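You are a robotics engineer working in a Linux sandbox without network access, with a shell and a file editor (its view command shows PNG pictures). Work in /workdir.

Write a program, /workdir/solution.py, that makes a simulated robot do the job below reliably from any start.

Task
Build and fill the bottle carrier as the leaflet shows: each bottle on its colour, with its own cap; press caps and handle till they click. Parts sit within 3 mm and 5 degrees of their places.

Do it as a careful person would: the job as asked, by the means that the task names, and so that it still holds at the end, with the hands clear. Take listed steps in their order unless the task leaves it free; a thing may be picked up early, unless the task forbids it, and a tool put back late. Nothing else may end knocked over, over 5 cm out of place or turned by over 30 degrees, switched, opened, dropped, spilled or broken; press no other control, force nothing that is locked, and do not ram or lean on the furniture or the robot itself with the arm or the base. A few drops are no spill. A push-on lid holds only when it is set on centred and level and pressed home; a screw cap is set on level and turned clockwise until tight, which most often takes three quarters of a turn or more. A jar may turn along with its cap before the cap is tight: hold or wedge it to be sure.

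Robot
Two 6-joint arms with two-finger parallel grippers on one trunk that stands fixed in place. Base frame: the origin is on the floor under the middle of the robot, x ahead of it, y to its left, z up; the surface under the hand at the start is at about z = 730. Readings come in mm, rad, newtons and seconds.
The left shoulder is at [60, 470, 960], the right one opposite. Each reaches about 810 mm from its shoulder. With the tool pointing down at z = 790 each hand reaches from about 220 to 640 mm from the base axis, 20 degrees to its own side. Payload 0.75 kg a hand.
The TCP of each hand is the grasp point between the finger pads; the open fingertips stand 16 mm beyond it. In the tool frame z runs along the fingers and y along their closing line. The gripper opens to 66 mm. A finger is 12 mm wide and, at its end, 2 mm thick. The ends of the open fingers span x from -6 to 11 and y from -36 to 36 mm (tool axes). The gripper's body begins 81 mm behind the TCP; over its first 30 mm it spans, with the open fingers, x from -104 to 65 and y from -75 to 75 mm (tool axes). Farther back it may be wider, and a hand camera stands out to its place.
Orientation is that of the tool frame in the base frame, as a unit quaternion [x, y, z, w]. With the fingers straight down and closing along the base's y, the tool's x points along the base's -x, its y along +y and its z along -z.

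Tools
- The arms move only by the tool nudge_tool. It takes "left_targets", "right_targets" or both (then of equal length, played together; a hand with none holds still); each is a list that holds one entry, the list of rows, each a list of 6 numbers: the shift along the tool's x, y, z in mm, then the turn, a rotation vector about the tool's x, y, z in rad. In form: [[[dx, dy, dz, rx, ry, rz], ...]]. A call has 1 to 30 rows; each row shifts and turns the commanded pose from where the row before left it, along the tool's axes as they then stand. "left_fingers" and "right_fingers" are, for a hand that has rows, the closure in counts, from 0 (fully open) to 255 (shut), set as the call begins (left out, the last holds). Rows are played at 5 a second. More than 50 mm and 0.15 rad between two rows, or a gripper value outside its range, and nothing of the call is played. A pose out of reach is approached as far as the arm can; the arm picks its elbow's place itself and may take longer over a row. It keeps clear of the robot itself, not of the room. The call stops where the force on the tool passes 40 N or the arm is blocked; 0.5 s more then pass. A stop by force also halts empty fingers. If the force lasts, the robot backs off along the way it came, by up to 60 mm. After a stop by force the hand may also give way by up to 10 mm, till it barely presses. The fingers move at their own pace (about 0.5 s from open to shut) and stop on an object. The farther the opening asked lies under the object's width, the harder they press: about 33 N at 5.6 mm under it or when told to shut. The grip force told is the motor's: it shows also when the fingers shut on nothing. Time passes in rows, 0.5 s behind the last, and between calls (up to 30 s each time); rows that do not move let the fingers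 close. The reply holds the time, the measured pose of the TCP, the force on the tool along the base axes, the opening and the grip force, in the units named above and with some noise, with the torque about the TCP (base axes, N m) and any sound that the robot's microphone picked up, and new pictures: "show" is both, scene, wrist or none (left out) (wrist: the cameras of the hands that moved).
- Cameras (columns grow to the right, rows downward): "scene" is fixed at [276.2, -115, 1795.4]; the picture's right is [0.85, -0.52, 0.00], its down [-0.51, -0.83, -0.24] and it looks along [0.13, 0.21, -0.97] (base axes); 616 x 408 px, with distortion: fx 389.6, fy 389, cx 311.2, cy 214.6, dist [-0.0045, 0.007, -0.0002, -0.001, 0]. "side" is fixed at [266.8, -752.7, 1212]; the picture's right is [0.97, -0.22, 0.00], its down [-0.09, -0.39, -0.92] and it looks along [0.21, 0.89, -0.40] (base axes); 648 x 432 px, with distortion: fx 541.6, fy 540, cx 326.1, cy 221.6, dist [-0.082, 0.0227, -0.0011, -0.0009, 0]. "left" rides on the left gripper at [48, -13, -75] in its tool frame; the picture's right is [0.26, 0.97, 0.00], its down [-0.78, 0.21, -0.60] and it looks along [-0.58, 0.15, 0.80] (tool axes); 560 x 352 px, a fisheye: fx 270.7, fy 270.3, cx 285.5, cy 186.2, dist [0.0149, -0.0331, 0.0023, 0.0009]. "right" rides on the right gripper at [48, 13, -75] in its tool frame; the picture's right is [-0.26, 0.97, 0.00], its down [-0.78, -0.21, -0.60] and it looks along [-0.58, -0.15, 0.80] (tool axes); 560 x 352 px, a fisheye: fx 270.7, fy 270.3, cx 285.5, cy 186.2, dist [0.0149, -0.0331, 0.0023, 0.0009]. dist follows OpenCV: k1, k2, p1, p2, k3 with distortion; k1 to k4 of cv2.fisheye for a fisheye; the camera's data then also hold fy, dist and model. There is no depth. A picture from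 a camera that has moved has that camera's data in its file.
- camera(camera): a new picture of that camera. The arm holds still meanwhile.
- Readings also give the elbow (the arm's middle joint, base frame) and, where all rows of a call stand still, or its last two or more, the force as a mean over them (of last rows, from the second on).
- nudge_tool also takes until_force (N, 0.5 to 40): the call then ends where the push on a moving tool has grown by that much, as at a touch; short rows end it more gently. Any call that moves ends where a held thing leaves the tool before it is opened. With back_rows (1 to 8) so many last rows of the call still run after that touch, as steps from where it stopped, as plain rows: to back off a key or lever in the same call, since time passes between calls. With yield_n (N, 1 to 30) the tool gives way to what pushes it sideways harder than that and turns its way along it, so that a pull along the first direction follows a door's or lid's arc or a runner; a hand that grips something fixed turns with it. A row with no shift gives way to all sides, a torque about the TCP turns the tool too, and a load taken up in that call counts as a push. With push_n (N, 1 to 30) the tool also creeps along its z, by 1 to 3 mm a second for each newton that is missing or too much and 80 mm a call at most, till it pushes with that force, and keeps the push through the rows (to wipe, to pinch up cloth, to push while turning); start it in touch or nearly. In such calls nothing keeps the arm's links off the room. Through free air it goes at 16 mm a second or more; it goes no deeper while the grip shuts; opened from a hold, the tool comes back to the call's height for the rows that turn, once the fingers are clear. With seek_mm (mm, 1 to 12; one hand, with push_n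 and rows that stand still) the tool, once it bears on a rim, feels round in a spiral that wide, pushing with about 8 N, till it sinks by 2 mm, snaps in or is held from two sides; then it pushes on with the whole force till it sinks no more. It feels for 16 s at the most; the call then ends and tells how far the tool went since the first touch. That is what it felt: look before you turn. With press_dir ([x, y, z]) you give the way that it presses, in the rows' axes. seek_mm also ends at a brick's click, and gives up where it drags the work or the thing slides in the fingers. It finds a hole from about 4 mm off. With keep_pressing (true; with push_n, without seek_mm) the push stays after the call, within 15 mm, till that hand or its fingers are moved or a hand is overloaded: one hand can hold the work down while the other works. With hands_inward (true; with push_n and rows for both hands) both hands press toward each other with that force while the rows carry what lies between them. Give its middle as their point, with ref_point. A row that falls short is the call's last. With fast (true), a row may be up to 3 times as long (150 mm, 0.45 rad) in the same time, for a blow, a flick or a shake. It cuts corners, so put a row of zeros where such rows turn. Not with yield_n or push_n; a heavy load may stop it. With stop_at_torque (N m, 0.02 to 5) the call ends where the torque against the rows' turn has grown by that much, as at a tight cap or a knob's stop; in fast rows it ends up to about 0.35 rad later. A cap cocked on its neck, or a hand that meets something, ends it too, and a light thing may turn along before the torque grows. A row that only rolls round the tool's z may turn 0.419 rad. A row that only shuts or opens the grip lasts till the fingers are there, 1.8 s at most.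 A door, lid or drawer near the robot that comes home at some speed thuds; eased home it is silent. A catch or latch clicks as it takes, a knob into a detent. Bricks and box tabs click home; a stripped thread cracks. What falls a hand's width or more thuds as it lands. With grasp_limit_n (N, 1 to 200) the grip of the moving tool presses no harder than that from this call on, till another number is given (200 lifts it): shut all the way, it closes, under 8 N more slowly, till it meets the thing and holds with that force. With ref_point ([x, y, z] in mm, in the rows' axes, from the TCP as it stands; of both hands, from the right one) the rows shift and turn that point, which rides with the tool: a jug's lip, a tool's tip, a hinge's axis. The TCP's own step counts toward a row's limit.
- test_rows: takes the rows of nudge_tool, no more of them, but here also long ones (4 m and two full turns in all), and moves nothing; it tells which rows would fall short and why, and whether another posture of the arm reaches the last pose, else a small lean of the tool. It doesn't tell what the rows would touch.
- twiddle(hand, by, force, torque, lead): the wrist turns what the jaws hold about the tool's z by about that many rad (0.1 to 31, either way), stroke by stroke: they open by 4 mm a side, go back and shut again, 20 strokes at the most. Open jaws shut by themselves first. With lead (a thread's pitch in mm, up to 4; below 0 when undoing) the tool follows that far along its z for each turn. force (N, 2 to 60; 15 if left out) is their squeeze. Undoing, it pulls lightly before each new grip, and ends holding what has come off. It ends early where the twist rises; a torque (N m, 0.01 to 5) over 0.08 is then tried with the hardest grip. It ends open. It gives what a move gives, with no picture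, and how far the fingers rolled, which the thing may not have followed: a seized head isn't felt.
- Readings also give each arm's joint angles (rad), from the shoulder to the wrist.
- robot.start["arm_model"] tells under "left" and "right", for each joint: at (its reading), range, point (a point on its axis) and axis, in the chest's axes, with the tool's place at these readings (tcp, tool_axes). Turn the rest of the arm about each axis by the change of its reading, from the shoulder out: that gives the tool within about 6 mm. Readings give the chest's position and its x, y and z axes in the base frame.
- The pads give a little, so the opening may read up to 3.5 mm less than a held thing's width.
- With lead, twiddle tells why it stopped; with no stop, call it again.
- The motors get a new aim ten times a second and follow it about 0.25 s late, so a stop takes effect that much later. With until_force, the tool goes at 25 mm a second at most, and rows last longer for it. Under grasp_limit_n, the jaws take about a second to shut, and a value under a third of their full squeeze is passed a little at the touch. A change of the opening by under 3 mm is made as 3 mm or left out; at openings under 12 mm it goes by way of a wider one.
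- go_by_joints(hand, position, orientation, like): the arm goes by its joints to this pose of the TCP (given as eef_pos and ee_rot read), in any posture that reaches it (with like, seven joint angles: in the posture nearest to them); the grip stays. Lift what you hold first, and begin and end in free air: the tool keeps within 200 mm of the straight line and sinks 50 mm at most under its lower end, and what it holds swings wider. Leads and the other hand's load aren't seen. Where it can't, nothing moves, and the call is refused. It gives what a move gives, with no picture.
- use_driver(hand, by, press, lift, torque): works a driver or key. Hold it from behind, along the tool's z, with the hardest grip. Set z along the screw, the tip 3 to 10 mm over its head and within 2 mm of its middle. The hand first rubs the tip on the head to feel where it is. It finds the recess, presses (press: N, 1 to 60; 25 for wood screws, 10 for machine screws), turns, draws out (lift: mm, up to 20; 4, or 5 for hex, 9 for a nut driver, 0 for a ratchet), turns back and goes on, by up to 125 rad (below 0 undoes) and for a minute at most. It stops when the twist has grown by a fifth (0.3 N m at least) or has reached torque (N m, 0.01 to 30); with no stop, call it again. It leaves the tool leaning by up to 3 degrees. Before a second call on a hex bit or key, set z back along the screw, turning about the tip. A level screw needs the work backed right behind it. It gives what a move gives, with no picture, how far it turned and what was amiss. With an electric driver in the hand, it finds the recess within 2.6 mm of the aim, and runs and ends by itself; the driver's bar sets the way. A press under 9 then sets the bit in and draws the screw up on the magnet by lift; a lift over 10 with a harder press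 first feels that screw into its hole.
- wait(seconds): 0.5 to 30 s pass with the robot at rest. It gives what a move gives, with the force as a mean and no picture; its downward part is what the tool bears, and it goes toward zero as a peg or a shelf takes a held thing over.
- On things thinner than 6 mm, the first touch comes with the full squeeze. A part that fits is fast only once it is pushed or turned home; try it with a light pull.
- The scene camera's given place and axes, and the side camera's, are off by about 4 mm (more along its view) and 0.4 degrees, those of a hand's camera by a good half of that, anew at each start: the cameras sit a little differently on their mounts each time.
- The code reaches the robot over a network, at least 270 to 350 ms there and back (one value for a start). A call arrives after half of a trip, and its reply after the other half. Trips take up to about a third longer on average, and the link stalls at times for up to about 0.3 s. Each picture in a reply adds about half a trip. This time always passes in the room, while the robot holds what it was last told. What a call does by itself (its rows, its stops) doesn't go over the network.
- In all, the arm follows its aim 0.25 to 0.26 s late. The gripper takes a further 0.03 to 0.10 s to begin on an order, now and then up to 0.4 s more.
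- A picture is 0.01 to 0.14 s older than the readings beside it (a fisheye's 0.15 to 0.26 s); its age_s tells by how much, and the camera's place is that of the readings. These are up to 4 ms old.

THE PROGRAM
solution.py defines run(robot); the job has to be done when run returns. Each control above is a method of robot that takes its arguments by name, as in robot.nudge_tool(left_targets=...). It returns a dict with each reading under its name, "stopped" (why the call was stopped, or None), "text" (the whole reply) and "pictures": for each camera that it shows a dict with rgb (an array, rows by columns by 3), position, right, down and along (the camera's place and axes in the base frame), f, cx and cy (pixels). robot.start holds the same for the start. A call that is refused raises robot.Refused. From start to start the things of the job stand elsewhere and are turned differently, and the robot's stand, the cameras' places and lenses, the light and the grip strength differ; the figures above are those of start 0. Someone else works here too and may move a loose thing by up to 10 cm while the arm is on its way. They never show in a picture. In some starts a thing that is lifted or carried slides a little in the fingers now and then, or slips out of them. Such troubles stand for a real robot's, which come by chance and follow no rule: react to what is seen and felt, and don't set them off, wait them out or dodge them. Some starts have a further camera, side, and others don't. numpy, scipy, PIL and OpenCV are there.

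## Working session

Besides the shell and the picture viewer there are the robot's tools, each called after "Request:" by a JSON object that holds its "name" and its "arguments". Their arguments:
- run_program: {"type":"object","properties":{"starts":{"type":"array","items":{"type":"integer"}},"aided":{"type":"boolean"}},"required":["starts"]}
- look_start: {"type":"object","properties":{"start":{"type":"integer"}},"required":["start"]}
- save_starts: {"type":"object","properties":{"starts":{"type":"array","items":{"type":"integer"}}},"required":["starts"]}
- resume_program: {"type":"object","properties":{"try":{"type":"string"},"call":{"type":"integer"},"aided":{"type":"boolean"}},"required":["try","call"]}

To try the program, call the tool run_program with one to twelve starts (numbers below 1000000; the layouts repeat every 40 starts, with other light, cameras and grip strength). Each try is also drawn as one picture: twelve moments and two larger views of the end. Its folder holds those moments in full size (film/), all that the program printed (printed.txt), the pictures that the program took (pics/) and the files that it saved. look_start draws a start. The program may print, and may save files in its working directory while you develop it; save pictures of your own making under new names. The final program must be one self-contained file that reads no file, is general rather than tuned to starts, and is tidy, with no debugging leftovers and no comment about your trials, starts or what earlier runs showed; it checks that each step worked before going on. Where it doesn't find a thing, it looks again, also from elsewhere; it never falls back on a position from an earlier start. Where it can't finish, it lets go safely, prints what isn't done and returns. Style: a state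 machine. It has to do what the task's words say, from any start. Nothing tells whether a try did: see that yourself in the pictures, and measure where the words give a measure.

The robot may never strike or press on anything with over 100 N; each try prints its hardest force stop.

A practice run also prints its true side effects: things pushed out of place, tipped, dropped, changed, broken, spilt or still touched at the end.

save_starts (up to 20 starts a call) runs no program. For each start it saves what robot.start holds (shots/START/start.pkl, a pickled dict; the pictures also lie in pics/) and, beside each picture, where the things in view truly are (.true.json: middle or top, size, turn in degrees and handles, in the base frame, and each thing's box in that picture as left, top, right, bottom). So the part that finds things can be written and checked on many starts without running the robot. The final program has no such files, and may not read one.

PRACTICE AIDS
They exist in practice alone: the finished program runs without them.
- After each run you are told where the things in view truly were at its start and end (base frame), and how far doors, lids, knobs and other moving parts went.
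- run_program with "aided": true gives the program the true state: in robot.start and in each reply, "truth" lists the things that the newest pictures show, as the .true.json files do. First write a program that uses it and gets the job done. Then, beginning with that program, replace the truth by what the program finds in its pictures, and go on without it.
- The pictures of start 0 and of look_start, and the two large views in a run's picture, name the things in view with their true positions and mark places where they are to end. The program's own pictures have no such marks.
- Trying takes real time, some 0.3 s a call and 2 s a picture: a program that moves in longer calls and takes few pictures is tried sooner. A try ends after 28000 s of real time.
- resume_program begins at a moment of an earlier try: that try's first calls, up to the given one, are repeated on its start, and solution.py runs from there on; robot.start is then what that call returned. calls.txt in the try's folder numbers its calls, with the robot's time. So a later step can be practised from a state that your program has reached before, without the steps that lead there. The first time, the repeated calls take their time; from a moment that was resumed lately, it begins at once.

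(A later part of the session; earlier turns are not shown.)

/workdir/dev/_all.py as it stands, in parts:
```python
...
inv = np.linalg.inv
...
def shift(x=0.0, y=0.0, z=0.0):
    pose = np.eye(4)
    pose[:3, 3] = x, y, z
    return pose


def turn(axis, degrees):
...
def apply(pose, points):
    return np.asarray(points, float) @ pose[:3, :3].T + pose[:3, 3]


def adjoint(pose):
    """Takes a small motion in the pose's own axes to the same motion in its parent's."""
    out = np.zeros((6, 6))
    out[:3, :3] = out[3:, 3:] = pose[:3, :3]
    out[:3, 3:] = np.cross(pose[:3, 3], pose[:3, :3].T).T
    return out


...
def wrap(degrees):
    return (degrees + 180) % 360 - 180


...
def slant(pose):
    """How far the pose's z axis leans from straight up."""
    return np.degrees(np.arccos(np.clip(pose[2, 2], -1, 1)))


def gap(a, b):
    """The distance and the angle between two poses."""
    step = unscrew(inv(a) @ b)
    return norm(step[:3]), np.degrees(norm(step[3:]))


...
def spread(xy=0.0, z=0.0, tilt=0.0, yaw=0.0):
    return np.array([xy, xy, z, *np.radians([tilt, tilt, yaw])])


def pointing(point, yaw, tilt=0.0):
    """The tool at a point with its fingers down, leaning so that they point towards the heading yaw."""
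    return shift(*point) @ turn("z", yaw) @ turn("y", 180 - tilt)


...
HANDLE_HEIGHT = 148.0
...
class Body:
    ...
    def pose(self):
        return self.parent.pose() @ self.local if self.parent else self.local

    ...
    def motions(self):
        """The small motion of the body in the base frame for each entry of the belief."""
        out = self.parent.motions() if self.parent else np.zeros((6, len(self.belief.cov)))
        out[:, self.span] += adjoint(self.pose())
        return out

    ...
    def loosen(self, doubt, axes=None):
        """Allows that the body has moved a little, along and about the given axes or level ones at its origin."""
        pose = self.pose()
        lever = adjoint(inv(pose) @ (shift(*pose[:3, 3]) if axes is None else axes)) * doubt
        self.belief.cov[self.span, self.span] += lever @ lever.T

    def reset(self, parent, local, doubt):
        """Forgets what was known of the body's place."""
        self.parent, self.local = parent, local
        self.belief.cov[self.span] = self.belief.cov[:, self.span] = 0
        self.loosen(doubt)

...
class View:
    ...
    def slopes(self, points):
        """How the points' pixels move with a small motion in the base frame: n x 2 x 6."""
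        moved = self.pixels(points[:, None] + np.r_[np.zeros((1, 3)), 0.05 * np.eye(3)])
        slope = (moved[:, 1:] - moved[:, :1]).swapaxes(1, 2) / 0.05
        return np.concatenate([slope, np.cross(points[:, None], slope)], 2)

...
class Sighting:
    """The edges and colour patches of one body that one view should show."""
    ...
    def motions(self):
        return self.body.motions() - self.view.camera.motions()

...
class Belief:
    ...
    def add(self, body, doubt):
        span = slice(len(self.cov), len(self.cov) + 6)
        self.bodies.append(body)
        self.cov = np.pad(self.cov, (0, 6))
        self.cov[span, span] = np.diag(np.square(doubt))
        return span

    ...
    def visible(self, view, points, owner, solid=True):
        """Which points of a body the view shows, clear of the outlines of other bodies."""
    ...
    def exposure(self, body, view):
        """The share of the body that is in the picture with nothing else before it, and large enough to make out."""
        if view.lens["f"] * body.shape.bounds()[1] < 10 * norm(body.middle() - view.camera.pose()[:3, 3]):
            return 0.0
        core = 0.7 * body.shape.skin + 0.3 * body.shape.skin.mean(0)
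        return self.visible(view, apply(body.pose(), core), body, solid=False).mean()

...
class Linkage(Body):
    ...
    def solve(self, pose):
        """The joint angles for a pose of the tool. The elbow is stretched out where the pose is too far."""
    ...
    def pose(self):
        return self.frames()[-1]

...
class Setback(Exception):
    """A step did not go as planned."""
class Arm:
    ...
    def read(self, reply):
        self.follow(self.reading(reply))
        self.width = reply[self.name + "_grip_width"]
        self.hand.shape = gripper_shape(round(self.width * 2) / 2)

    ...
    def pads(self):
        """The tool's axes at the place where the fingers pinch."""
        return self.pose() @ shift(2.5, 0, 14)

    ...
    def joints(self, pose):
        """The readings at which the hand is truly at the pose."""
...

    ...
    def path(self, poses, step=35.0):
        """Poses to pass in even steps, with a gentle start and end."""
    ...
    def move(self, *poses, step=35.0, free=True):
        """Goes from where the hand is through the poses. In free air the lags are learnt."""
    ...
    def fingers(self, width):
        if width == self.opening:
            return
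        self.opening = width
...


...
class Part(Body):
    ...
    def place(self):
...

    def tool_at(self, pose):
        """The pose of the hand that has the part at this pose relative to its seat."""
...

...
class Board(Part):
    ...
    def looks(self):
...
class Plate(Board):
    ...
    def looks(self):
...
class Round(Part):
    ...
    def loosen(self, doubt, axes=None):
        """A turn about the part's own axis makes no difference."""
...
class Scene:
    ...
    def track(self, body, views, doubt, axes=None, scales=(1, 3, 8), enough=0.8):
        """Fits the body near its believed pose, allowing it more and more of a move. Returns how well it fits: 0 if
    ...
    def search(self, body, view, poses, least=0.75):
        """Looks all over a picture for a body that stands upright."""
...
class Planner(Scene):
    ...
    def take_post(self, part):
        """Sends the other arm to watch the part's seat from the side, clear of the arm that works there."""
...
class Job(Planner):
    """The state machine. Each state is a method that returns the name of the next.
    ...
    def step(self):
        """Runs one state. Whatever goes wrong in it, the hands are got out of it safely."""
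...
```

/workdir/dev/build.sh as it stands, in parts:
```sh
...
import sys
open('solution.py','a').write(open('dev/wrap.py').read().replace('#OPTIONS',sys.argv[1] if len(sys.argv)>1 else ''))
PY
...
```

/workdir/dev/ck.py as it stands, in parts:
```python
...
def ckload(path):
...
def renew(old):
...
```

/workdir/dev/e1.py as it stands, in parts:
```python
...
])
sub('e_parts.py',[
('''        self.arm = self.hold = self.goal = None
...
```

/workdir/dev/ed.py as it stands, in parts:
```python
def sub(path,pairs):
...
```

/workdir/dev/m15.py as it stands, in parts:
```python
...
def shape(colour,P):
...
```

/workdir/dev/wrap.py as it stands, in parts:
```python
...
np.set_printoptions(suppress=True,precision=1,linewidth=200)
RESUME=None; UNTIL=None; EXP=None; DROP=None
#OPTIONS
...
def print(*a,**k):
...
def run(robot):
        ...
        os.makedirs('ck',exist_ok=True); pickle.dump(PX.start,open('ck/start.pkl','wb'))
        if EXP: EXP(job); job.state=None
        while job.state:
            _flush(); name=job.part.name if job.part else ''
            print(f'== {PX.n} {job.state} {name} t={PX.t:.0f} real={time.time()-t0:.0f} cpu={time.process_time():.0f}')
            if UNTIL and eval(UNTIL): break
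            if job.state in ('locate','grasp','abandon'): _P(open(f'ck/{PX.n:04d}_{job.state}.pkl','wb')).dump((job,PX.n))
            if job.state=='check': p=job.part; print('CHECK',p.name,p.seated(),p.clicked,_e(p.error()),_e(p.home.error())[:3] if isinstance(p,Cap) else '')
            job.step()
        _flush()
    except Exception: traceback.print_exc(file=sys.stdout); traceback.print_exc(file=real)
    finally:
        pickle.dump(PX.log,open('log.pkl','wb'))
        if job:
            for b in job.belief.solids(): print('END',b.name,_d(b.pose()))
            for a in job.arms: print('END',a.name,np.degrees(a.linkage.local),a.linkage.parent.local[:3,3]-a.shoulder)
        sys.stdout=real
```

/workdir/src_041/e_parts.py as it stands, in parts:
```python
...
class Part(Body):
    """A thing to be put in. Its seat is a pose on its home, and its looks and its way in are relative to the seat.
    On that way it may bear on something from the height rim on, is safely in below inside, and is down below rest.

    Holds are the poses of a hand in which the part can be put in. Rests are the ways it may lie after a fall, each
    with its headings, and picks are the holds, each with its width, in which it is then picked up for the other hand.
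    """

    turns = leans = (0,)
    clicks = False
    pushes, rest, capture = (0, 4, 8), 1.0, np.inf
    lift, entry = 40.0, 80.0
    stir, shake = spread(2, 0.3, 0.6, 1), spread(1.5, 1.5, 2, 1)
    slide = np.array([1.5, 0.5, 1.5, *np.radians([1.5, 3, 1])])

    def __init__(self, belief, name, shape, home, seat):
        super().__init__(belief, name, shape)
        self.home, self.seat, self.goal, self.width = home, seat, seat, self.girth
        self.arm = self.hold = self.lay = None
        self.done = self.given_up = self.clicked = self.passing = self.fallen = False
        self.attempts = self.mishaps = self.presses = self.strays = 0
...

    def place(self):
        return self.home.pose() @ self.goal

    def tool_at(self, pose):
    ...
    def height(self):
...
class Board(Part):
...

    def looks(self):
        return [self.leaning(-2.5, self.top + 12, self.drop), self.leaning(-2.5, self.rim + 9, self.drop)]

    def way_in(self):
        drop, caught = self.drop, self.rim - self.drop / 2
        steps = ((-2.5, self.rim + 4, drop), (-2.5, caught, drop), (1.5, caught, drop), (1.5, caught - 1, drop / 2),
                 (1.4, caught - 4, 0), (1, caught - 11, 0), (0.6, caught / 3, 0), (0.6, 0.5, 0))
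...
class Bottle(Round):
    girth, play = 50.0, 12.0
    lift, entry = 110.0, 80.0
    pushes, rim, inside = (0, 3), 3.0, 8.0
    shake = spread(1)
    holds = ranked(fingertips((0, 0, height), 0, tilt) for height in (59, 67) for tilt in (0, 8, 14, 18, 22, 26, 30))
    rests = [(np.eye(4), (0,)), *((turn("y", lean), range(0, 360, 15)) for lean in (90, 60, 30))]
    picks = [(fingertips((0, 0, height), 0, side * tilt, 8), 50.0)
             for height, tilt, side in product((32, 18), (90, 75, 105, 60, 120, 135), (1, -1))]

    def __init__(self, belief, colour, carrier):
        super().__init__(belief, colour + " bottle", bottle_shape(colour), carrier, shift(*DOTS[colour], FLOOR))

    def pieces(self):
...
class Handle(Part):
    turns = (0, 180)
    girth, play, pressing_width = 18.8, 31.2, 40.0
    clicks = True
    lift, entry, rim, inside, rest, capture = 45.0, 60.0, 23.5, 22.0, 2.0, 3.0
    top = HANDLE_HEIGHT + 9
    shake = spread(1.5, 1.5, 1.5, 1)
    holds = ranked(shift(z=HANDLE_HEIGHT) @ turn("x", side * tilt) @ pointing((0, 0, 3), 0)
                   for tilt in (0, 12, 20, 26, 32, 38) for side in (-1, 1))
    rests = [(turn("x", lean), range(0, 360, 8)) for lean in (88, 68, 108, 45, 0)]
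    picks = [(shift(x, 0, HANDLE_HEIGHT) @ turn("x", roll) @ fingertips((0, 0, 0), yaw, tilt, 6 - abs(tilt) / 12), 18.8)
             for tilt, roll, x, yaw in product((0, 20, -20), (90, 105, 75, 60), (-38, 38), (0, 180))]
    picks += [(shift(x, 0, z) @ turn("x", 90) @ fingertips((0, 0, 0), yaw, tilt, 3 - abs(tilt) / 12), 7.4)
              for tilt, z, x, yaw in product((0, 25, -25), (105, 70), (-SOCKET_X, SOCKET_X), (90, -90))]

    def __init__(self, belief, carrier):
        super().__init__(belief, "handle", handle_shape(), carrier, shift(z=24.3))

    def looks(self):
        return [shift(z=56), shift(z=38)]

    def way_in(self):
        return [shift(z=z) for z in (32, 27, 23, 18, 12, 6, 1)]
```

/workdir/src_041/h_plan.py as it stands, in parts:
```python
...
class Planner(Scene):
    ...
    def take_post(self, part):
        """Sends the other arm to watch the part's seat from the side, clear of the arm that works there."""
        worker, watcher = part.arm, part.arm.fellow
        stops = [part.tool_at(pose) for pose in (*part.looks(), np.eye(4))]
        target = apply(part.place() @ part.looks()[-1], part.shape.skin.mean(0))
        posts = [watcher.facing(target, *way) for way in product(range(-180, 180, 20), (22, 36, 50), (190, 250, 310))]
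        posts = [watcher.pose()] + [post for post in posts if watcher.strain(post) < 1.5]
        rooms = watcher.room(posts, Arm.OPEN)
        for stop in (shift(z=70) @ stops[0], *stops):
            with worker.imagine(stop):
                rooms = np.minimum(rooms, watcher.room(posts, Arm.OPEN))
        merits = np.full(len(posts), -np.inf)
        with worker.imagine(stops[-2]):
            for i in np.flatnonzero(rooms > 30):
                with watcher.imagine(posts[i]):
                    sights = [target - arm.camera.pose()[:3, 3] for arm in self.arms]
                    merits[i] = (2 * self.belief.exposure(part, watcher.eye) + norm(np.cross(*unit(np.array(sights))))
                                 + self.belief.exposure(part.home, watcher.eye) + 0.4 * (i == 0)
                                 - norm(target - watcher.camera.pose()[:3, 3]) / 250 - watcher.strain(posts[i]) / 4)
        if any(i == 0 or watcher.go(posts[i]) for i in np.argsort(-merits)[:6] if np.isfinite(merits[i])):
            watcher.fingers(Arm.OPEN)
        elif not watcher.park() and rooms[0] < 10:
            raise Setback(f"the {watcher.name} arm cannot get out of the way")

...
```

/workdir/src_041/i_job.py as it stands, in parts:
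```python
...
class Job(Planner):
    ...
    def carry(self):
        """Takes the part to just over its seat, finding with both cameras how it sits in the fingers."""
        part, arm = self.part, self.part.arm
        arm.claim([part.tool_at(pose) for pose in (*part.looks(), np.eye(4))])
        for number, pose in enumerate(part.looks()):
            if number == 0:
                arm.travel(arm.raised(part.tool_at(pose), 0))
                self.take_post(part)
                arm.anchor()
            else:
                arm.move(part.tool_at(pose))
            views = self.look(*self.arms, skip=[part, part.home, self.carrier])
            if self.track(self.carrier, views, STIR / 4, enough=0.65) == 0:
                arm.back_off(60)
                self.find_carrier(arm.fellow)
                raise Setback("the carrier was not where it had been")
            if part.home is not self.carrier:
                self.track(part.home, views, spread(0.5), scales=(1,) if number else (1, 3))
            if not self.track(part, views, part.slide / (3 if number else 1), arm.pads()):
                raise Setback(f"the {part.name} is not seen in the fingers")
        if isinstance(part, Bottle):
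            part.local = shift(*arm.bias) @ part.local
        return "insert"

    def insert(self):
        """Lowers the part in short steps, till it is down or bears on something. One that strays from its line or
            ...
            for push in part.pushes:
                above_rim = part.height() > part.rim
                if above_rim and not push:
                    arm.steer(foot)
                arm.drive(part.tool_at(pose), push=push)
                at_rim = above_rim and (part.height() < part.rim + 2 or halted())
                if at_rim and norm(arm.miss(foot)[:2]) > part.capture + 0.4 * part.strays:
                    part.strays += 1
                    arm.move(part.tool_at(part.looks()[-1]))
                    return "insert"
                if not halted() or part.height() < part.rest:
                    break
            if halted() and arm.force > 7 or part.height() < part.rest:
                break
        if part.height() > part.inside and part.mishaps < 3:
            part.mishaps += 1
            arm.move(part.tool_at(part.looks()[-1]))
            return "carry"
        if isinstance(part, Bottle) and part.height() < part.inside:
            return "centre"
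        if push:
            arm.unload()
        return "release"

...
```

View /tmp/m.png

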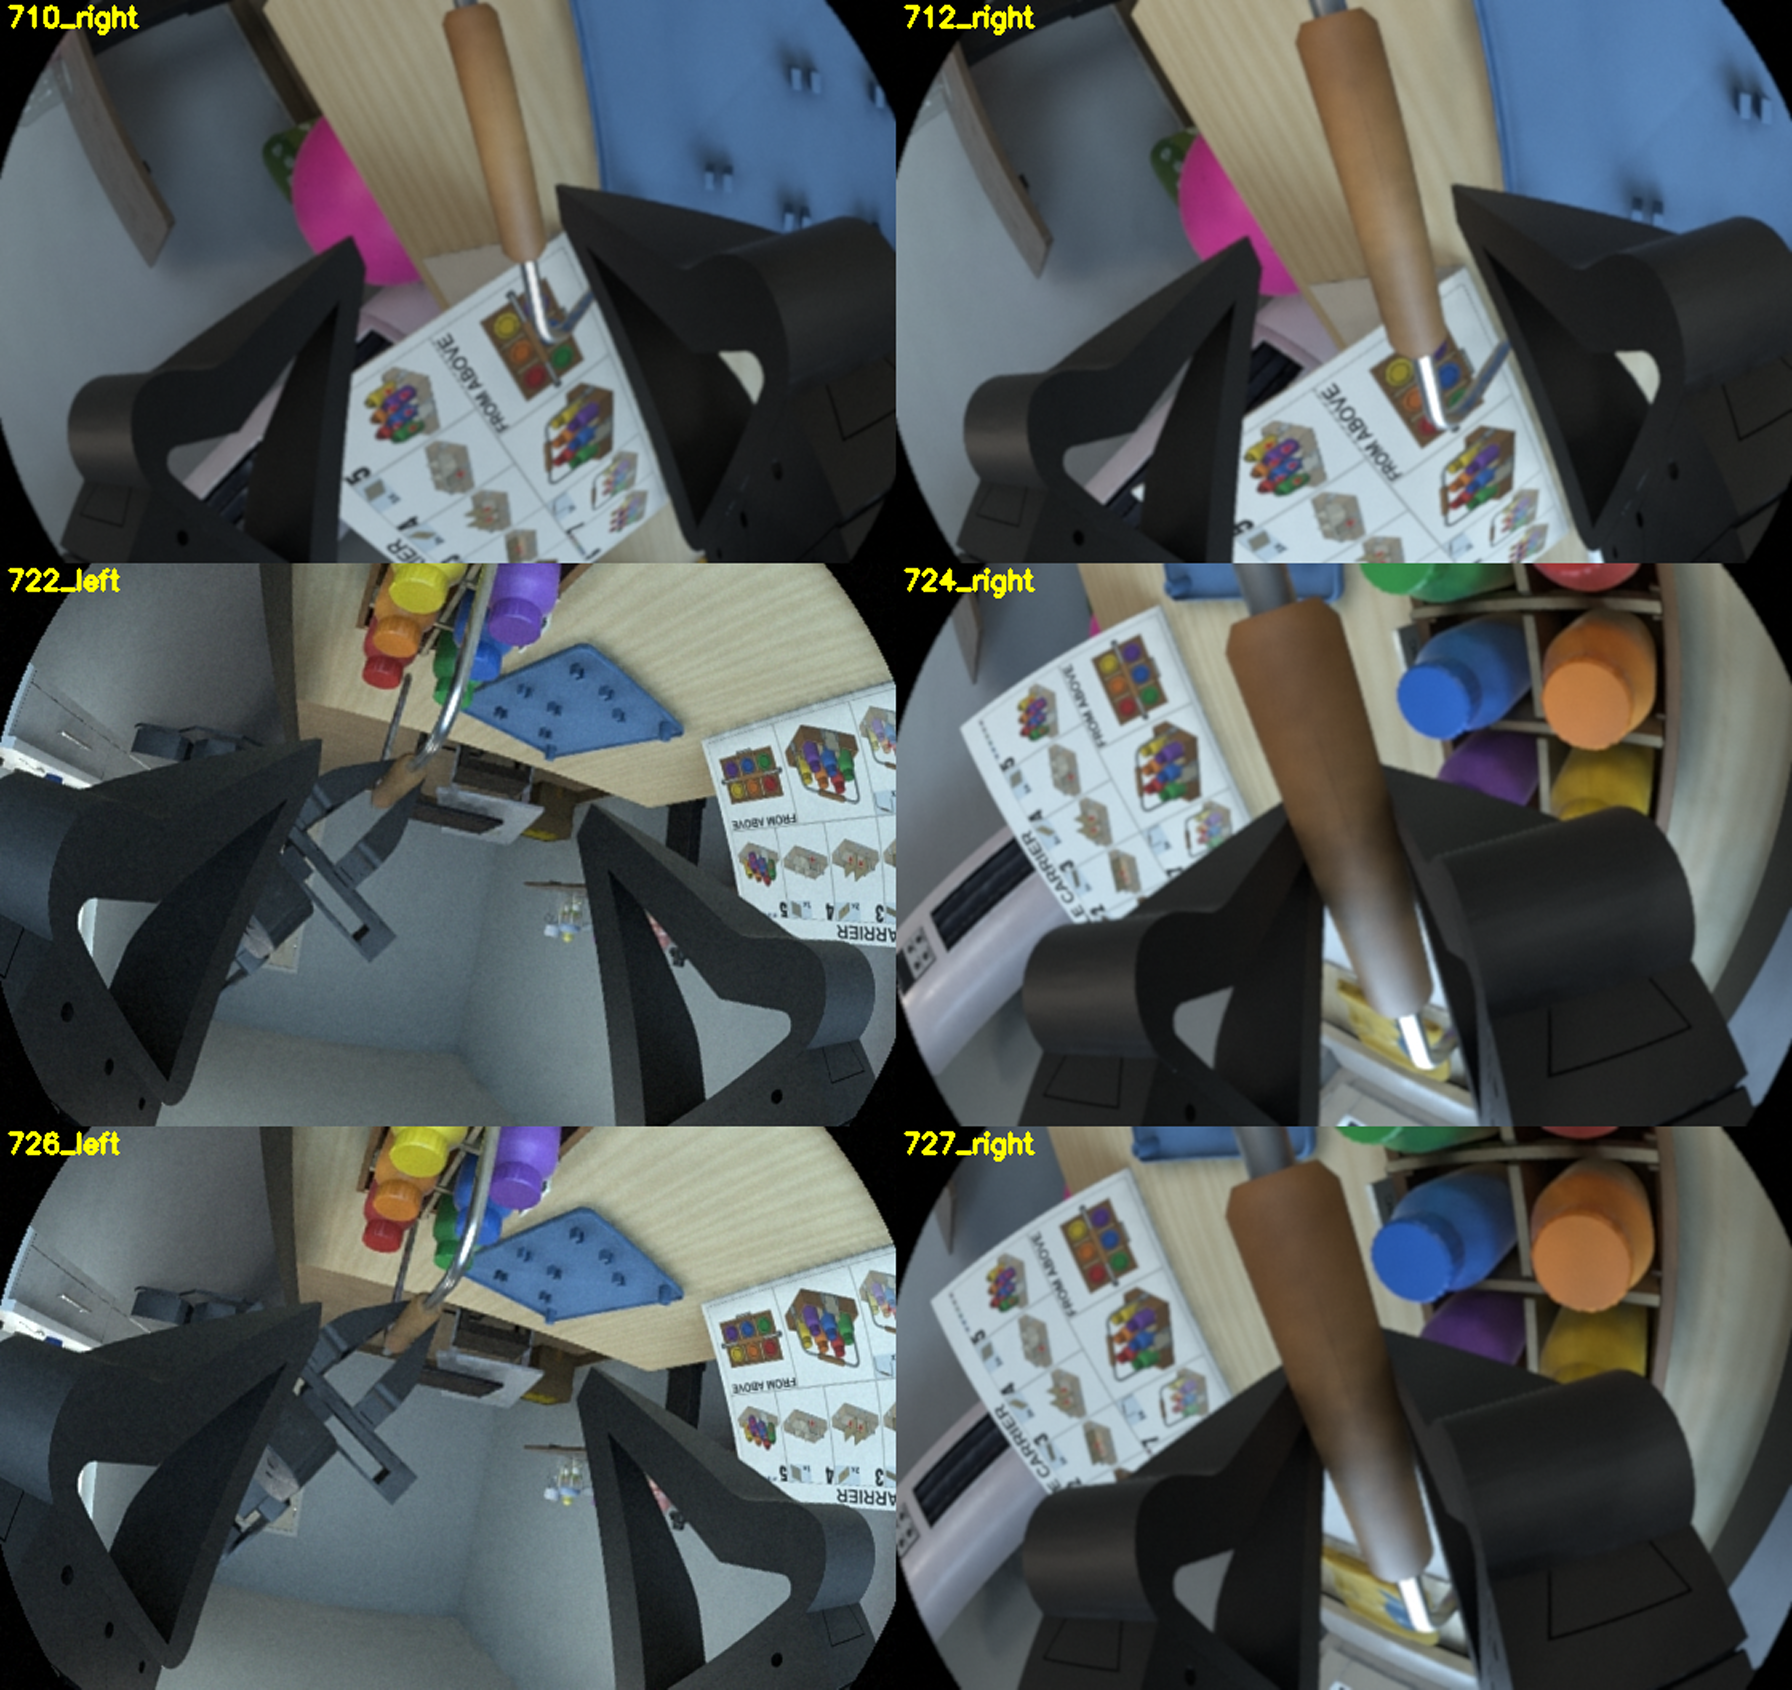

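```bash
cd /workdir/dev; cat > k12.py <<'E'
from ck import *
import re
def sd(job,part,arms):
    B=job.belief; cov=B.cov.copy(); part.loosen(part.slide*2,part.arm.pads()); info=0
    for a in arms:
        for b in (part,job.carrier,*job.bottles):
            s=Sighting(a.eye,b)
            if len(s.points)<12: continue
            rows=(a.eye.slopes(apply(b.pose(),s.points))*s.normals[...,None]).sum(1)
            w=min(1,40/len(rows))/(0.16+.0625*(rows[:,:3]**2).sum(1))/4; M=s.motions(); info=info+M.T@(rows.T*w@rows)@M
    C=np.linalg.solve(np.eye(len(cov))+B.cov@info,B.cov); B.cov=cov; out=[]
    for x in(-110.5,110.5):
        A=adjoint(inv(part.pose()@shift(x)))@(part.motions()-job.carrier.motions()); out+=list(np.sqrt(np.diag(A@C@A.T))[:2])
    return np.array(out)
for run in sys.argv[1:]:
    t=open(f'../runs/{run}/out.txt').read(); m=re.findall(r'== (\d+) grasp handle',t)
    if not m: continue
    job=renew(ckload(f'../runs/{run}/ck/{int(m[0]):04d}_grasp.pkl')); h=job.handle; a=h.arm; w=a.fellow
    if h.passing: continue
    h.reset(a.hand,inv(h.hold),spread()); h.loosen(h.shake/2,a.pads())
    a.linkage.angles=a.joints(h.tool_at(h.looks()[0]))
    w.linkage.angles=w.joints(pointing((300, 330 * w.side, 1000), -30 * w.side))
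    def go(p,w=w): w.linkage.angles=w.joints(p); return True
    w.go=go; w.fingers=lambda x:None
    job.take_post(h); a.linkage.angles=a.joints(h.tool_at(h.looks()[1]))
    eye=apply(inv(h.place()),w.camera.pose()[:3,3]); feet=apply(h.pose(),np.array([(-110.5,0,3),(110.5,0,3)]))
    print(run,a.name,'tilt %.0f'%(180-slant(h.hold)),'eye',eye.round(),'exp',round(job.belief.exposure(h,w.eye),2),round(job.belief.exposure(job.carrier,w.eye),2),'feet',job.belief.visible(w.eye,feet,h,False),'sd',sd(job,h,job.arms),h.shape.skin.mean(0).round())
E
OMP_NUM_THREADS=1 python k12.py 042_start66 040_start{10,12,14,2,3,5,62} 036_start37 032_start{12,16,20} 031_start{40,42,51}
```

```text
042_start66 right tilt 38 eye [-203.  110.  249.] exp 0.94 0.0 feet [False False] sd [0.7  0.64 0.7  0.63] [  1.   0. 117.]
040_start10 right tilt 20 eye [-242.   60.  337.] exp 0.99 0.0 feet [False  True] sd [1.22 0.54 1.22 0.58] [  1.   0. 117.]
040_start12 right tilt 26 eye [-205.  106.  249.] exp 0.94 0.0 feet [False False] sd [0.73 0.49 0.73 0.54] [  1.   0. 117.]
040_start14 right tilt 26 eye [-239.   73.  337.] exp 0.99 0.0 feet [False  True] sd [0.94 0.52 0.94 0.56] [  1.   0. 117.]
040_start2 right tilt 26 eye [-248.   27.  337.] exp 1.0 0.01 feet [False  True] sd [1.17 0.54 1.17 0.56] [  1.   0. 117.]
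040_start3 right tilt 38 eye [-244.   51.  337.] exp 0.99 0.0 feet [False  True] sd [0.98 0.71 0.98 0.59] [  1.   0. 117.]
040_start5 right tilt 12 eye [-283.  -42.  271.] exp 1.0 0.0 feet [False  True] sd [1.1  0.38 1.1  0.51] [  1.   0. 117.]
040_start62 right tilt 26 eye [-244.   53.  337.] exp 0.99 0.0 feet [False  True] sd [1.03 0.55 1.03 0.56] [  1.   0. 117.]
036_start37 right tilt 26 eye [-245.   48.  337.] exp 0.99 0.0 feet [False  True] sd [1.23 0.58 1.23 0.58] [  1.   0. 117.]Traceback (most recent call last):
  File "/workdir/dev/k12.py", line 18, in <module>
    job=renew(ckload(f'../runs/{run}/ck/{int(m[0]):04d}_grasp.pkl')); h=job.handle; a=h.arm; w=a.fellow
              ~~~~~~^^^^^^^^^^^^^^^^^^^^^^^^^^^^^^^^^^^^^^^^^^^^^^^
  File "/workdir/dev/ck.py", line 10, in ckload
    return U(open(path,'rb')).load()[0]
             ~~~~^^^^^^^^^^^
FileNotFoundError: [Errno 2] No such file or directory: '../runs/032_start12/ck/0648_grasp.pkl'
```

```bash
cd /workdir/dev; python - <<'E'
s=open('k12.py').read()
s=s.replace("for run in sys.argv[1:]:","""import inspect,textwrap
SRC=textwrap.dedent(open('../src/h_plan.py').read().split('    def take_post')[1].split('    def plan_press')[0].join(['    def take_post','']))
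exec(SRC.replace('part.shape.skin.mean(0)',os.environ['T']).replace('(190, 250, 310)',os.environ.get('D','(190, 250, 310)'))); Job.take_post=take_post
for run in sys.argv[1:]:""").replace(",h.shape.skin.mean(0).round())",")")
open('k12.py','w').write(s)
E
R="042_start66 040_start10 040_start12 040_start14 040_start2 040_start3 040_start5 040_start62 036_start37"
for t in "(0,0,78)" "(0,0,45)" "(0,0,10)"; do echo $t; T=$t OMP_NUM_THREADS=1 python k12.py $R; done
```

```text
(0,0,78)
042_start66 right tilt 38 eye [-204.  110.  210.] exp 0.91 0.01 feet [False False] sd [0.66 0.64 0.66 0.67]
040_start10 right tilt 20 eye [-192.  129.  210.] exp 0.89 0.0 feet [False False] sd [0.64 0.46 0.64 0.62]
040_start12 right tilt 26 eye [-206.  106.  210.] exp 0.97 0.01 feet [False False] sd [0.66 0.48 0.66 0.56]
040_start14 right tilt 26 eye [-240.   73.  298.] exp 1.0 0.0 feet [False  True] sd [0.89 0.51 0.89 0.56]
040_start2 right tilt 26 eye [-258.  127.  232.] exp 1.0 0.01 feet [False False] sd [0.72 0.5  0.72 0.62]
040_start3 right tilt 38 eye [-109.  138.  187.] exp 0.79 0.0 feet [False False] sd [0.43 0.57 0.43 0.65]
040_start5 right tilt 12 eye [-284.  -42.  232.] exp 1.0 0.0 feet [False  True] sd [0.97 0.32 0.97 0.45]
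040_start62 right tilt 26 eye [-245.   53.  298.] exp 1.0 0.0 feet [False  True] sd [1.01 0.53 1.01 0.56]
036_start37 right tilt 26 eye [-246.   48.  298.] exp 1.0 0.0 feet [False  True] sd [1.2  0.57 1.2  0.57]
(0,0,45)
042_start66 right tilt 38 eye [-204.  110.  177.] exp 0.93 0.02 feet [False False] sd [0.64 0.67 0.64 0.72]
040_start10 right tilt 20 eye [-192.  129.  177.] exp 0.9 0.0 feet [False False] sd [0.53 0.46 0.53 0.63]
040_start12 right tilt 26 eye [-206.  106.  177.] exp 0.97 0.01 feet [False False] sd [0.61 0.49 0.61 0.6 ]
040_start14 right tilt 26 eye [-240.   73.  265.] exp 1.0 0.01 feet [False  True] sd [0.85 0.5  0.85 0.56]
040_start2 right tilt 26 eye [-225.  111.  265.] exp 1.0 0.03 feet [False False] sd [0.63 0.48 0.63 0.59]
040_start3 right tilt 38 eye [-245.   51.  265.] exp 1.0 0.01 feet [False  True] sd [0.96 0.6  0.96 0.56]
040_start5 right tilt 12 eye [-197.  122.  177.] exp 0.9 0.0 feet [False False] sd [0.57 0.43 0.57 0.6 ]
040_start62 right tilt 26 eye [-281.   61.  199.] exp 1.0 0.02 feet [ True False] sd [1.4  0.57 1.4  0.61]
036_start37 right tilt 26 eye [-284.  -45.  199.] exp 1.0 0.03 feet [ True  True] sd [0.72 0.31 0.72 0.49]
(0,0,10)
042_start66 right tilt 38 eye [-204.  110.  142.] exp 0.92 0.03 feet [ True False] sd [0.67 0.71 0.67 0.78]
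040_start10 right tilt 20 eye [-192.  129.  142.] exp 0.9 0.01 feet [ True False] sd [0.49 0.47 0.49 0.67]
040_start12 right tilt 26 eye [-206.  106.  142.] exp 0.95 0.03 feet [ True False] sd [0.58 0.5  0.58 0.64]
040_start14 right tilt 26 eye [-240.   73.  230.] exp 1.0 0.01 feet [ True False] sd [0.87 0.5  0.87 0.56]
040_start2 right tilt 26 eye [-225.  111.  230.] exp 1.0 0.05 feet [ True False] sd [0.62 0.5  0.62 0.61]
040_start3 right tilt 38 eye [-197.  122.  142.] exp 0.9 0.01 feet [ True False] sd [0.6  0.7  0.6  0.78]
040_start5 right tilt 12 eye [-197.  122.  142.] exp 0.9 0.01 feet [ True False] sd [0.5  0.44 0.5  0.65]
040_start62 right tilt 26 eye [-281.   61.  164.] exp 1.0 0.04 feet [ True False] sd [1.47 0.58 1.47 0.65]
036_start37 right tilt 26 eye [-199.  119.  142.] exp 0.88 0.01 feet [ True False] sd [0.54 0.51 0.54 0.68]
```

```bash
cd /workdir; cat > dev/cstat.py <<'E'
import glob,re,os,collections,numpy as np
Q=collections.defaultdict(list); N=collections.Counter(); rows=[]
for d in sorted(glob.glob('runs/03[1-9]*')+glob.glob('runs/04*')):
    f=d+'/out.txt'
    if not os.path.exists(f): continue
    st=None; prev=None; q=[]; last=None
    for l in open(f):
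        if l.startswith('=='):
            m=re.match(r'== \d+ (\w+) (.*?) ?t=',l); new=(m[1],m[2]); kind=m[2].split()[-1] if m[2] else ''
            if st and st[0]=='carry' and new[0]=='insert' and q: last=[kind,max(q),d[5:],[]]; rows.append(last)
            if st and st[0] in('insert','release','check') and last is not None and st[1]==new[1] and len(last[3])<4: last[3].append(new[0])
            if st and st[0]=='insert': N[kind,new[0]]+=1
            st=new; q=[]
        elif st and st[0]=='carry':
            if ' to [' in l: q=[]
            m=re.search(r'obs '+st[1]+r' \S+ q=(\S+)',l)
            if m: q.append(float(m[1]))
for k in sorted({r[0] for r in rows}):
    v=np.array([r[1] for r in rows if r[0]==k]); print(k,len(v),np.percentile(v,[1,5,10,25,50]).round(2),{b:n for (a,b),n in N.items() if a==k})
for r in sorted(rows,key=lambda r:r[1])[:40]: print(r)
E
python dev/cstat.py
```

```text
bottle 258 [0.7  0.73 0.75 0.78 0.81] {'centre': 258}
cap 263 [0.76 0.79 0.81 0.83 0.86] {'insert': 34, 'release': 255, 'carry': 8}
divider 206 [0.81 0.83 0.86 0.89 0.92] {'release': 203, 'carry': 3}
handle 37 [0.73 0.8  0.81 0.83 0.87] {'release': 37, 'insert': 8}
plate 72 [0.78 0.81 0.82 0.85 0.91] {'release': 63, 'recover': 6, 'carry': 3}
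['bottle', 0.64, '031_start41', ['centre', 'check', 'choose', 'check']]
['bottle', 0.68, '036_start8', ['centre', 'check', 'choose']]
['handle', 0.69, '036_start31', ['release', 'recover', 'check', 'choose']]
['bottle', 0.69, '040_start20', ['centre', 'check', 'choose']]
['bottle', 0.7, '031_start46', ['centre', 'check', 'choose']]
['bottle', 0.71, '031_start41', ['centre', 'check', 'choose', 'check']]
['bottle', 0.71, '032_start16', ['centre', 'check', 'choose']]
['bottle', 0.71, '036_start33', ['centre', 'check', 'choose', 'check']]
['bottle', 0.71, '036_start33', ['centre', 'check', 'choose']]
['bottle', 0.72, '031_start48', ['centre', 'check', 'choose']]
['bottle', 0.72, '036_start28', ['centre', 'check', 'choose']]
['bottle', 0.72, '040_start10', ['centre', 'check', 'choose']]
['bottle', 0.72, '042_start66', ['centre', 'check', 'choose']]
['bottle', 0.73, '031_start44', ['centre', 'check', 'choose']]
['bottle', 0.73, '031_start45', ['centre', 'check', 'choose']]
['cap', 0.73, '036_start33', ['release', 'check', 'press', 'choose']]
['bottle', 0.73, '040_start12', ['centre', 'check', 'choose']]
['bottle', 0.74, '031_start47', ['centre', 'check', 'choose', 'check']]
['bottle', 0.74, '032_start13', ['centre', 'check', 'choose']]
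['bottle', 0.74, '036_start33', ['centre', 'check', 'choose']]
['bottle', 0.75, '031_start41', ['centre', 'check', 'choose']]
['bottle', 0.75, '031_start43', ['centre', 'check', 'choose']]
['bottle', 0.75, '031_start51', ['centre', 'check', 'choose']]
['bottle', 0.75, '032_start19', ['centre', 'check', 'choose']]
['bottle', 0.75, '032_start20', ['centre', 'check', 'choose']]
['bottle', 0.75, '036_start37', ['centre', 'check', 'choose']]
['bottle', 0.75, '040_start16', ['centre', 'check', 'choose']]
['bottle', 0.75, '040_start20', ['centre', 'check', 'choose']]
['bottle', 0.75, '040_start3', ['centre', 'check', 'choose']]
['cap', 0.75, '040_start3', ['release', 'check', 'press', 'choose']]
['bottle', 0.75, '042_start65', ['centre', 'check', 'choose']]
['bottle', 0.75, '042_start65', ['centre', 'check', 'choose']]
['bottle', 0.76, '031_start42', ['centre', 'check', 'choose']]
['bottle', 0.76, '031_start48', ['centre', 'check', 'choose']]
['bottle', 0.76, '031_start49', ['centre', 'check', 'choose']]
['cap', 0.76, '031_start49', ['release', 'check', 'press', 'choose']]
['bottle', 0.76, '032_start16', ['centre', 'check', 'choose']]
['bottle', 0.76, '032_start20', ['centre', 'check', 'choose']]
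['bottle', 0.76, '032_start21', ['centre', 'check', 'choose']]
['bottle', 0.76, '032_start21', ['centre', 'check', 'choose']]
```

```bash
cd /workdir/dev; cat > /tmp/e.py <<'E'
import sys; sys.path.insert(0,'/workdir/dev')
from ed import *
sub('e_parts.py',[
("""    On that way it may bear on something from the height rim on, is safely in below inside, and is down below rest.
""","""    On that way it may bear on something from the height rim on, is safely in below inside, and is down below rest.
    If it gets below lowest, it has passed by its seat.
"""),
("""    pushes, rest, capture = (0, 4, 8), 1.0, np.inf
    lift, entry = 40.0, 80.0
""","""    pushes, rest, lowest, capture = (0, 4, 8), 1.0, -np.inf, np.inf
    lift, entry = 40.0, 80.0
    good_fit = 0.76
"""),
("""    def place(self):
        return self.home.pose() @ self.goal
""","""    def focus(self):
        \"\"\"The point of the part that the other hand's camera aims at while it goes in.\"\"\"
        return self.shape.skin.mean(0)

    def place(self):
        return self.home.pose() @ self.goal
"""),
("""    pushes, rim, inside = (0, 3), 3.0, 8.0
""","""    pushes, rim, inside = (0, 3), 3.0, 8.0
    good_fit = 0.65
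"""),
("""    lift, entry, rim, inside, rest, capture = 45.0, 60.0, 23.5, 22.0, 2.0, 3.0
""","""    lift, entry, rim, inside, rest, lowest, capture = 50.0, 60.0, 23.5, 22.0, -3.5, -3.5, 3.0
"""),
("""    def looks(self):
        return [shift(z=56), shift(z=38)]

    def way_in(self):
        return [shift(z=z) for z in (32, 27, 23, 18, 12, 6, 1)]
""","""    def focus(self):
        return 0, 0, 35

    def looks(self):
        return [shift(z=56), shift(z=41)]

    def way_in(self):
        return [shift(z=z) for z in (35, 31, 27, 23, 18, 12, 6, 0, -6)]
"""),
])
sub('h_plan.py',[
("""        \"\"\"Sends the other arm to watch the part's seat from the side, clear of the arm that works there.\"\"\"
""","""        \"\"\"Sends the other arm to watch the part's seat from the side, clear of the arm that works there. After a
        mishap it watches from somewhere else.\"\"\"
"""),
("part.looks()[-1], part.shape.skin.mean(0))","part.looks()[-1], part.focus())"),
("""        if any(i == 0 or watcher.go""","""        if part.mishaps:
            merits -= [gap(post, posts[0])[0] < 80 for post in posts]
        if any(i == 0 or watcher.go"""),
])
sub('i_job.py',[
("""        \"\"\"Takes the part to just over its seat, finding with both cameras how it sits in the fingers.\"\"\"
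""","""        \"\"\"Takes the part to just over its seat, finding with both cameras how it sits in the fingers. A poor fit is
        made once more.\"\"\"
"""),
("""            if not self.track(part, views, part.slide / (3 if number else 1), arm.pads()):
                raise Setback(f"the {part.name} is not seen in the fingers")
""","""            if not (fit := self.track(part, views, part.slide / (3 if number else 1), arm.pads())):
                raise Setback(f"the {part.name} is not seen in the fingers")
        if fit < part.good_fit and not part.mishaps:
            part.mishaps += 1
            return "carry"
"""),
("""                    arm.move(part.tool_at(part.looks()[-1]))
                    return "insert"
""","""                    arm.move(part.tool_at(part.looks()[-1]))
                    return "carry"
"""),
("""        if part.height() > part.inside and part.mishaps < 3:
""","""        if part.height() < part.lowest:
            raise Setback(f"the {part.name} has passed by its seat")
        if part.height() > part.inside and part.mishaps < 3:
"""),
])
E
python /tmp/e.py; cd ..; diff -r src src_041 | head -150; grep -n "part.lift" src/*.py
```

```text
diff -r src/e_parts.py src_041/e_parts.py
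13d12
<     If it gets below lowest, it has passed by its seat.
21c20
<     pushes, rest, lowest, capture = (0, 4, 8), 1.0, -np.inf, np.inf
---
>     pushes, rest, capture = (0, 4, 8), 1.0, np.inf
23d21
<     good_fit = 0.76
48,51d45
<     def focus(self):
<         """The point of the part that the other hand's camera aims at while it goes in."""
<         return self.shape.skin.mean(0)
< 
197d190
<     good_fit = 0.65
286c279
<     lift, entry, rim, inside, rest, lowest, capture = 50.0, 60.0, 23.5, 22.0, -3.5, -3.5, 3.0
---
>     lift, entry, rim, inside, rest, capture = 45.0, 60.0, 23.5, 22.0, 2.0, 3.0
300,302d292
<     def focus(self):
<         return 0, 0, 35
< 
304c294
<         return [shift(z=56), shift(z=41)]
---
>         return [shift(z=56), shift(z=38)]
307c297
<         return [shift(z=z) for z in (35, 31, 27, 23, 18, 12, 6, 0, -6)]
---
>         return [shift(z=z) for z in (32, 27, 23, 18, 12, 6, 1)]
diff -r src/g_scene.py src_041/g_scene.py
48,49c48
<         it is not there, None if it is out of view. A faint fit counts only if more leeway does not shift it, and never
<         for the carrier, which looks much the same when it is shifted by a cell."""
---
>         it is not there, None if it is out of view. A faint fit counts only if more leeway does not shift it."""
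54c53
<                 merits.append(0 if body is self.carrier and quality < 0.68 else quality - 0.06 * number)
---
>                 merits.append(quality - 0.06 * number)
182,183c181
<                 if self.track(self.carrier, [view], STIR / 4, scales=(1, 10, 30)) == 0:
<                     self.search_carrier(view)
---
>                 self.track(self.carrier, [view], STIR / 4, scales=(1, 10, 30))
diff -r src/h_plan.py src_041/h_plan.py
157,158c157
<         """Sends the other arm to watch the part's seat from the side, clear of the arm that works there. After a
<         mishap it watches from somewhere else."""
---
>         """Sends the other arm to watch the part's seat from the side, clear of the arm that works there."""
161c160
<         target = apply(part.place() @ part.looks()[-1], part.focus())
---
>         target = apply(part.place() @ part.looks()[-1], part.shape.skin.mean(0))
176,177d174
<         if part.mishaps:
<             merits -= [gap(post, posts[0])[0] < 80 for post in posts]
diff -r src/i_job.py src_041/i_job.py
199,200c199
<         """Takes the part to just over its seat, finding with both cameras how it sits in the fingers. A poor fit is
<         made once more."""
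---
>         """Takes the part to just over its seat, finding with both cameras how it sits in the fingers."""
217c216
<             if not (fit := self.track(part, views, part.slide / (3 if number else 1), arm.pads())):
---
>             if not self.track(part, views, part.slide / (3 if number else 1), arm.pads()):
219,221d217
<         if fit < part.good_fit and not part.mishaps:
<             part.mishaps += 1
<             return "carry"
246c242
<                     return "carry"
---
>                     return "insert"
251,252d246
<         if part.height() < part.lowest:
<             raise Setback(f"the {part.name} has passed by its seat")
src/h_plan.py:98:            here, room, spin = self.rate(arm, part, part.pose(), hold, part.lift, part.girth, part.opening())
src/h_plan.py:111:            merit, room, spin = self.rate(arm, part, part.pose(), hold, part.lift, width, opening)
src/i_job.py:171:        arm.move(shift(z=part.lift) @ arm.pose(), step=20)
src/i_job.py:356:                    arm.back_off(np.clip(part.lift - part.height(), 0, part.lift))
```

```bash
cd /workdir; sed -i 's/capture = 50.0, 60.0, 23.5/capture = 45.0, 60.0, 23.5/' src/e_parts.py; python - <<'E'
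s=open('dev/wrap.py').read()
if 'HOOK' not in s:
    s=s.replace("RESUME=None;","HOOK=None; RESUME=None;").replace("            job.step()\n","            if HOOK: HOOK(job)\n            job.step()\n")
open('dev/wrap.py','w').write(s)
open('dev/hook1.txt','w').write('''
SEEN=set()
def HOOK(job):
    h,c=job.handle,job.carrier
    if 'mode' not in globals(): globals()['mode']=int(RNG.integers(3)); print('MODE',mode)
    if job.state=='insert' and job.part is h and 'h' not in SEEN:
        SEEN.add('h'); d=RNG.choice([-1,1])*RNG.uniform(5,17); x=RNG.uniform(-3,3)
        h.local=h.local@shift(x,0,HANDLE_HEIGHT)@turn('x',np.degrees(d/HANDLE_HEIGHT))@shift(z=-HANDLE_HEIGHT); print('EMULATED handle error',x,d)
    if 'c' not in SEEN and (mode==1 and job.state=='calibrate' or mode==2 and job.state=='carry'):
        SEEN.add('c'); d=RNG.choice([-1,1])*64; c.local=c.local@shift(d); print('EMULATED carrier error',d)
''')
E
dev/build.sh "$(cat dev/hook1.txt)"; cd dev; OMP_NUM_THREADS=1 timeout 500 python fake.py "[7]" | tail -5
```

```text
insert: the handle has passed by its seat
insert: the handle has passed by its seat
insert: the handle has passed by its seat
Not done: handle
7 56s [306.  24. -90.] [306.  24. -90.] loR48/2 shR20/15 shR0/10 naR10/5 grL22/9 puL14/6 orL8/6 yeL14/6 reL0/7 blL0/7 reL0/4 orL0/4 yeL12/4 blL0/4 puL6/4 grL0/2 haR20/30 haR20/17 haR20/17 haR20/17 haR20/17 haR20/17 haR20/17 []
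```

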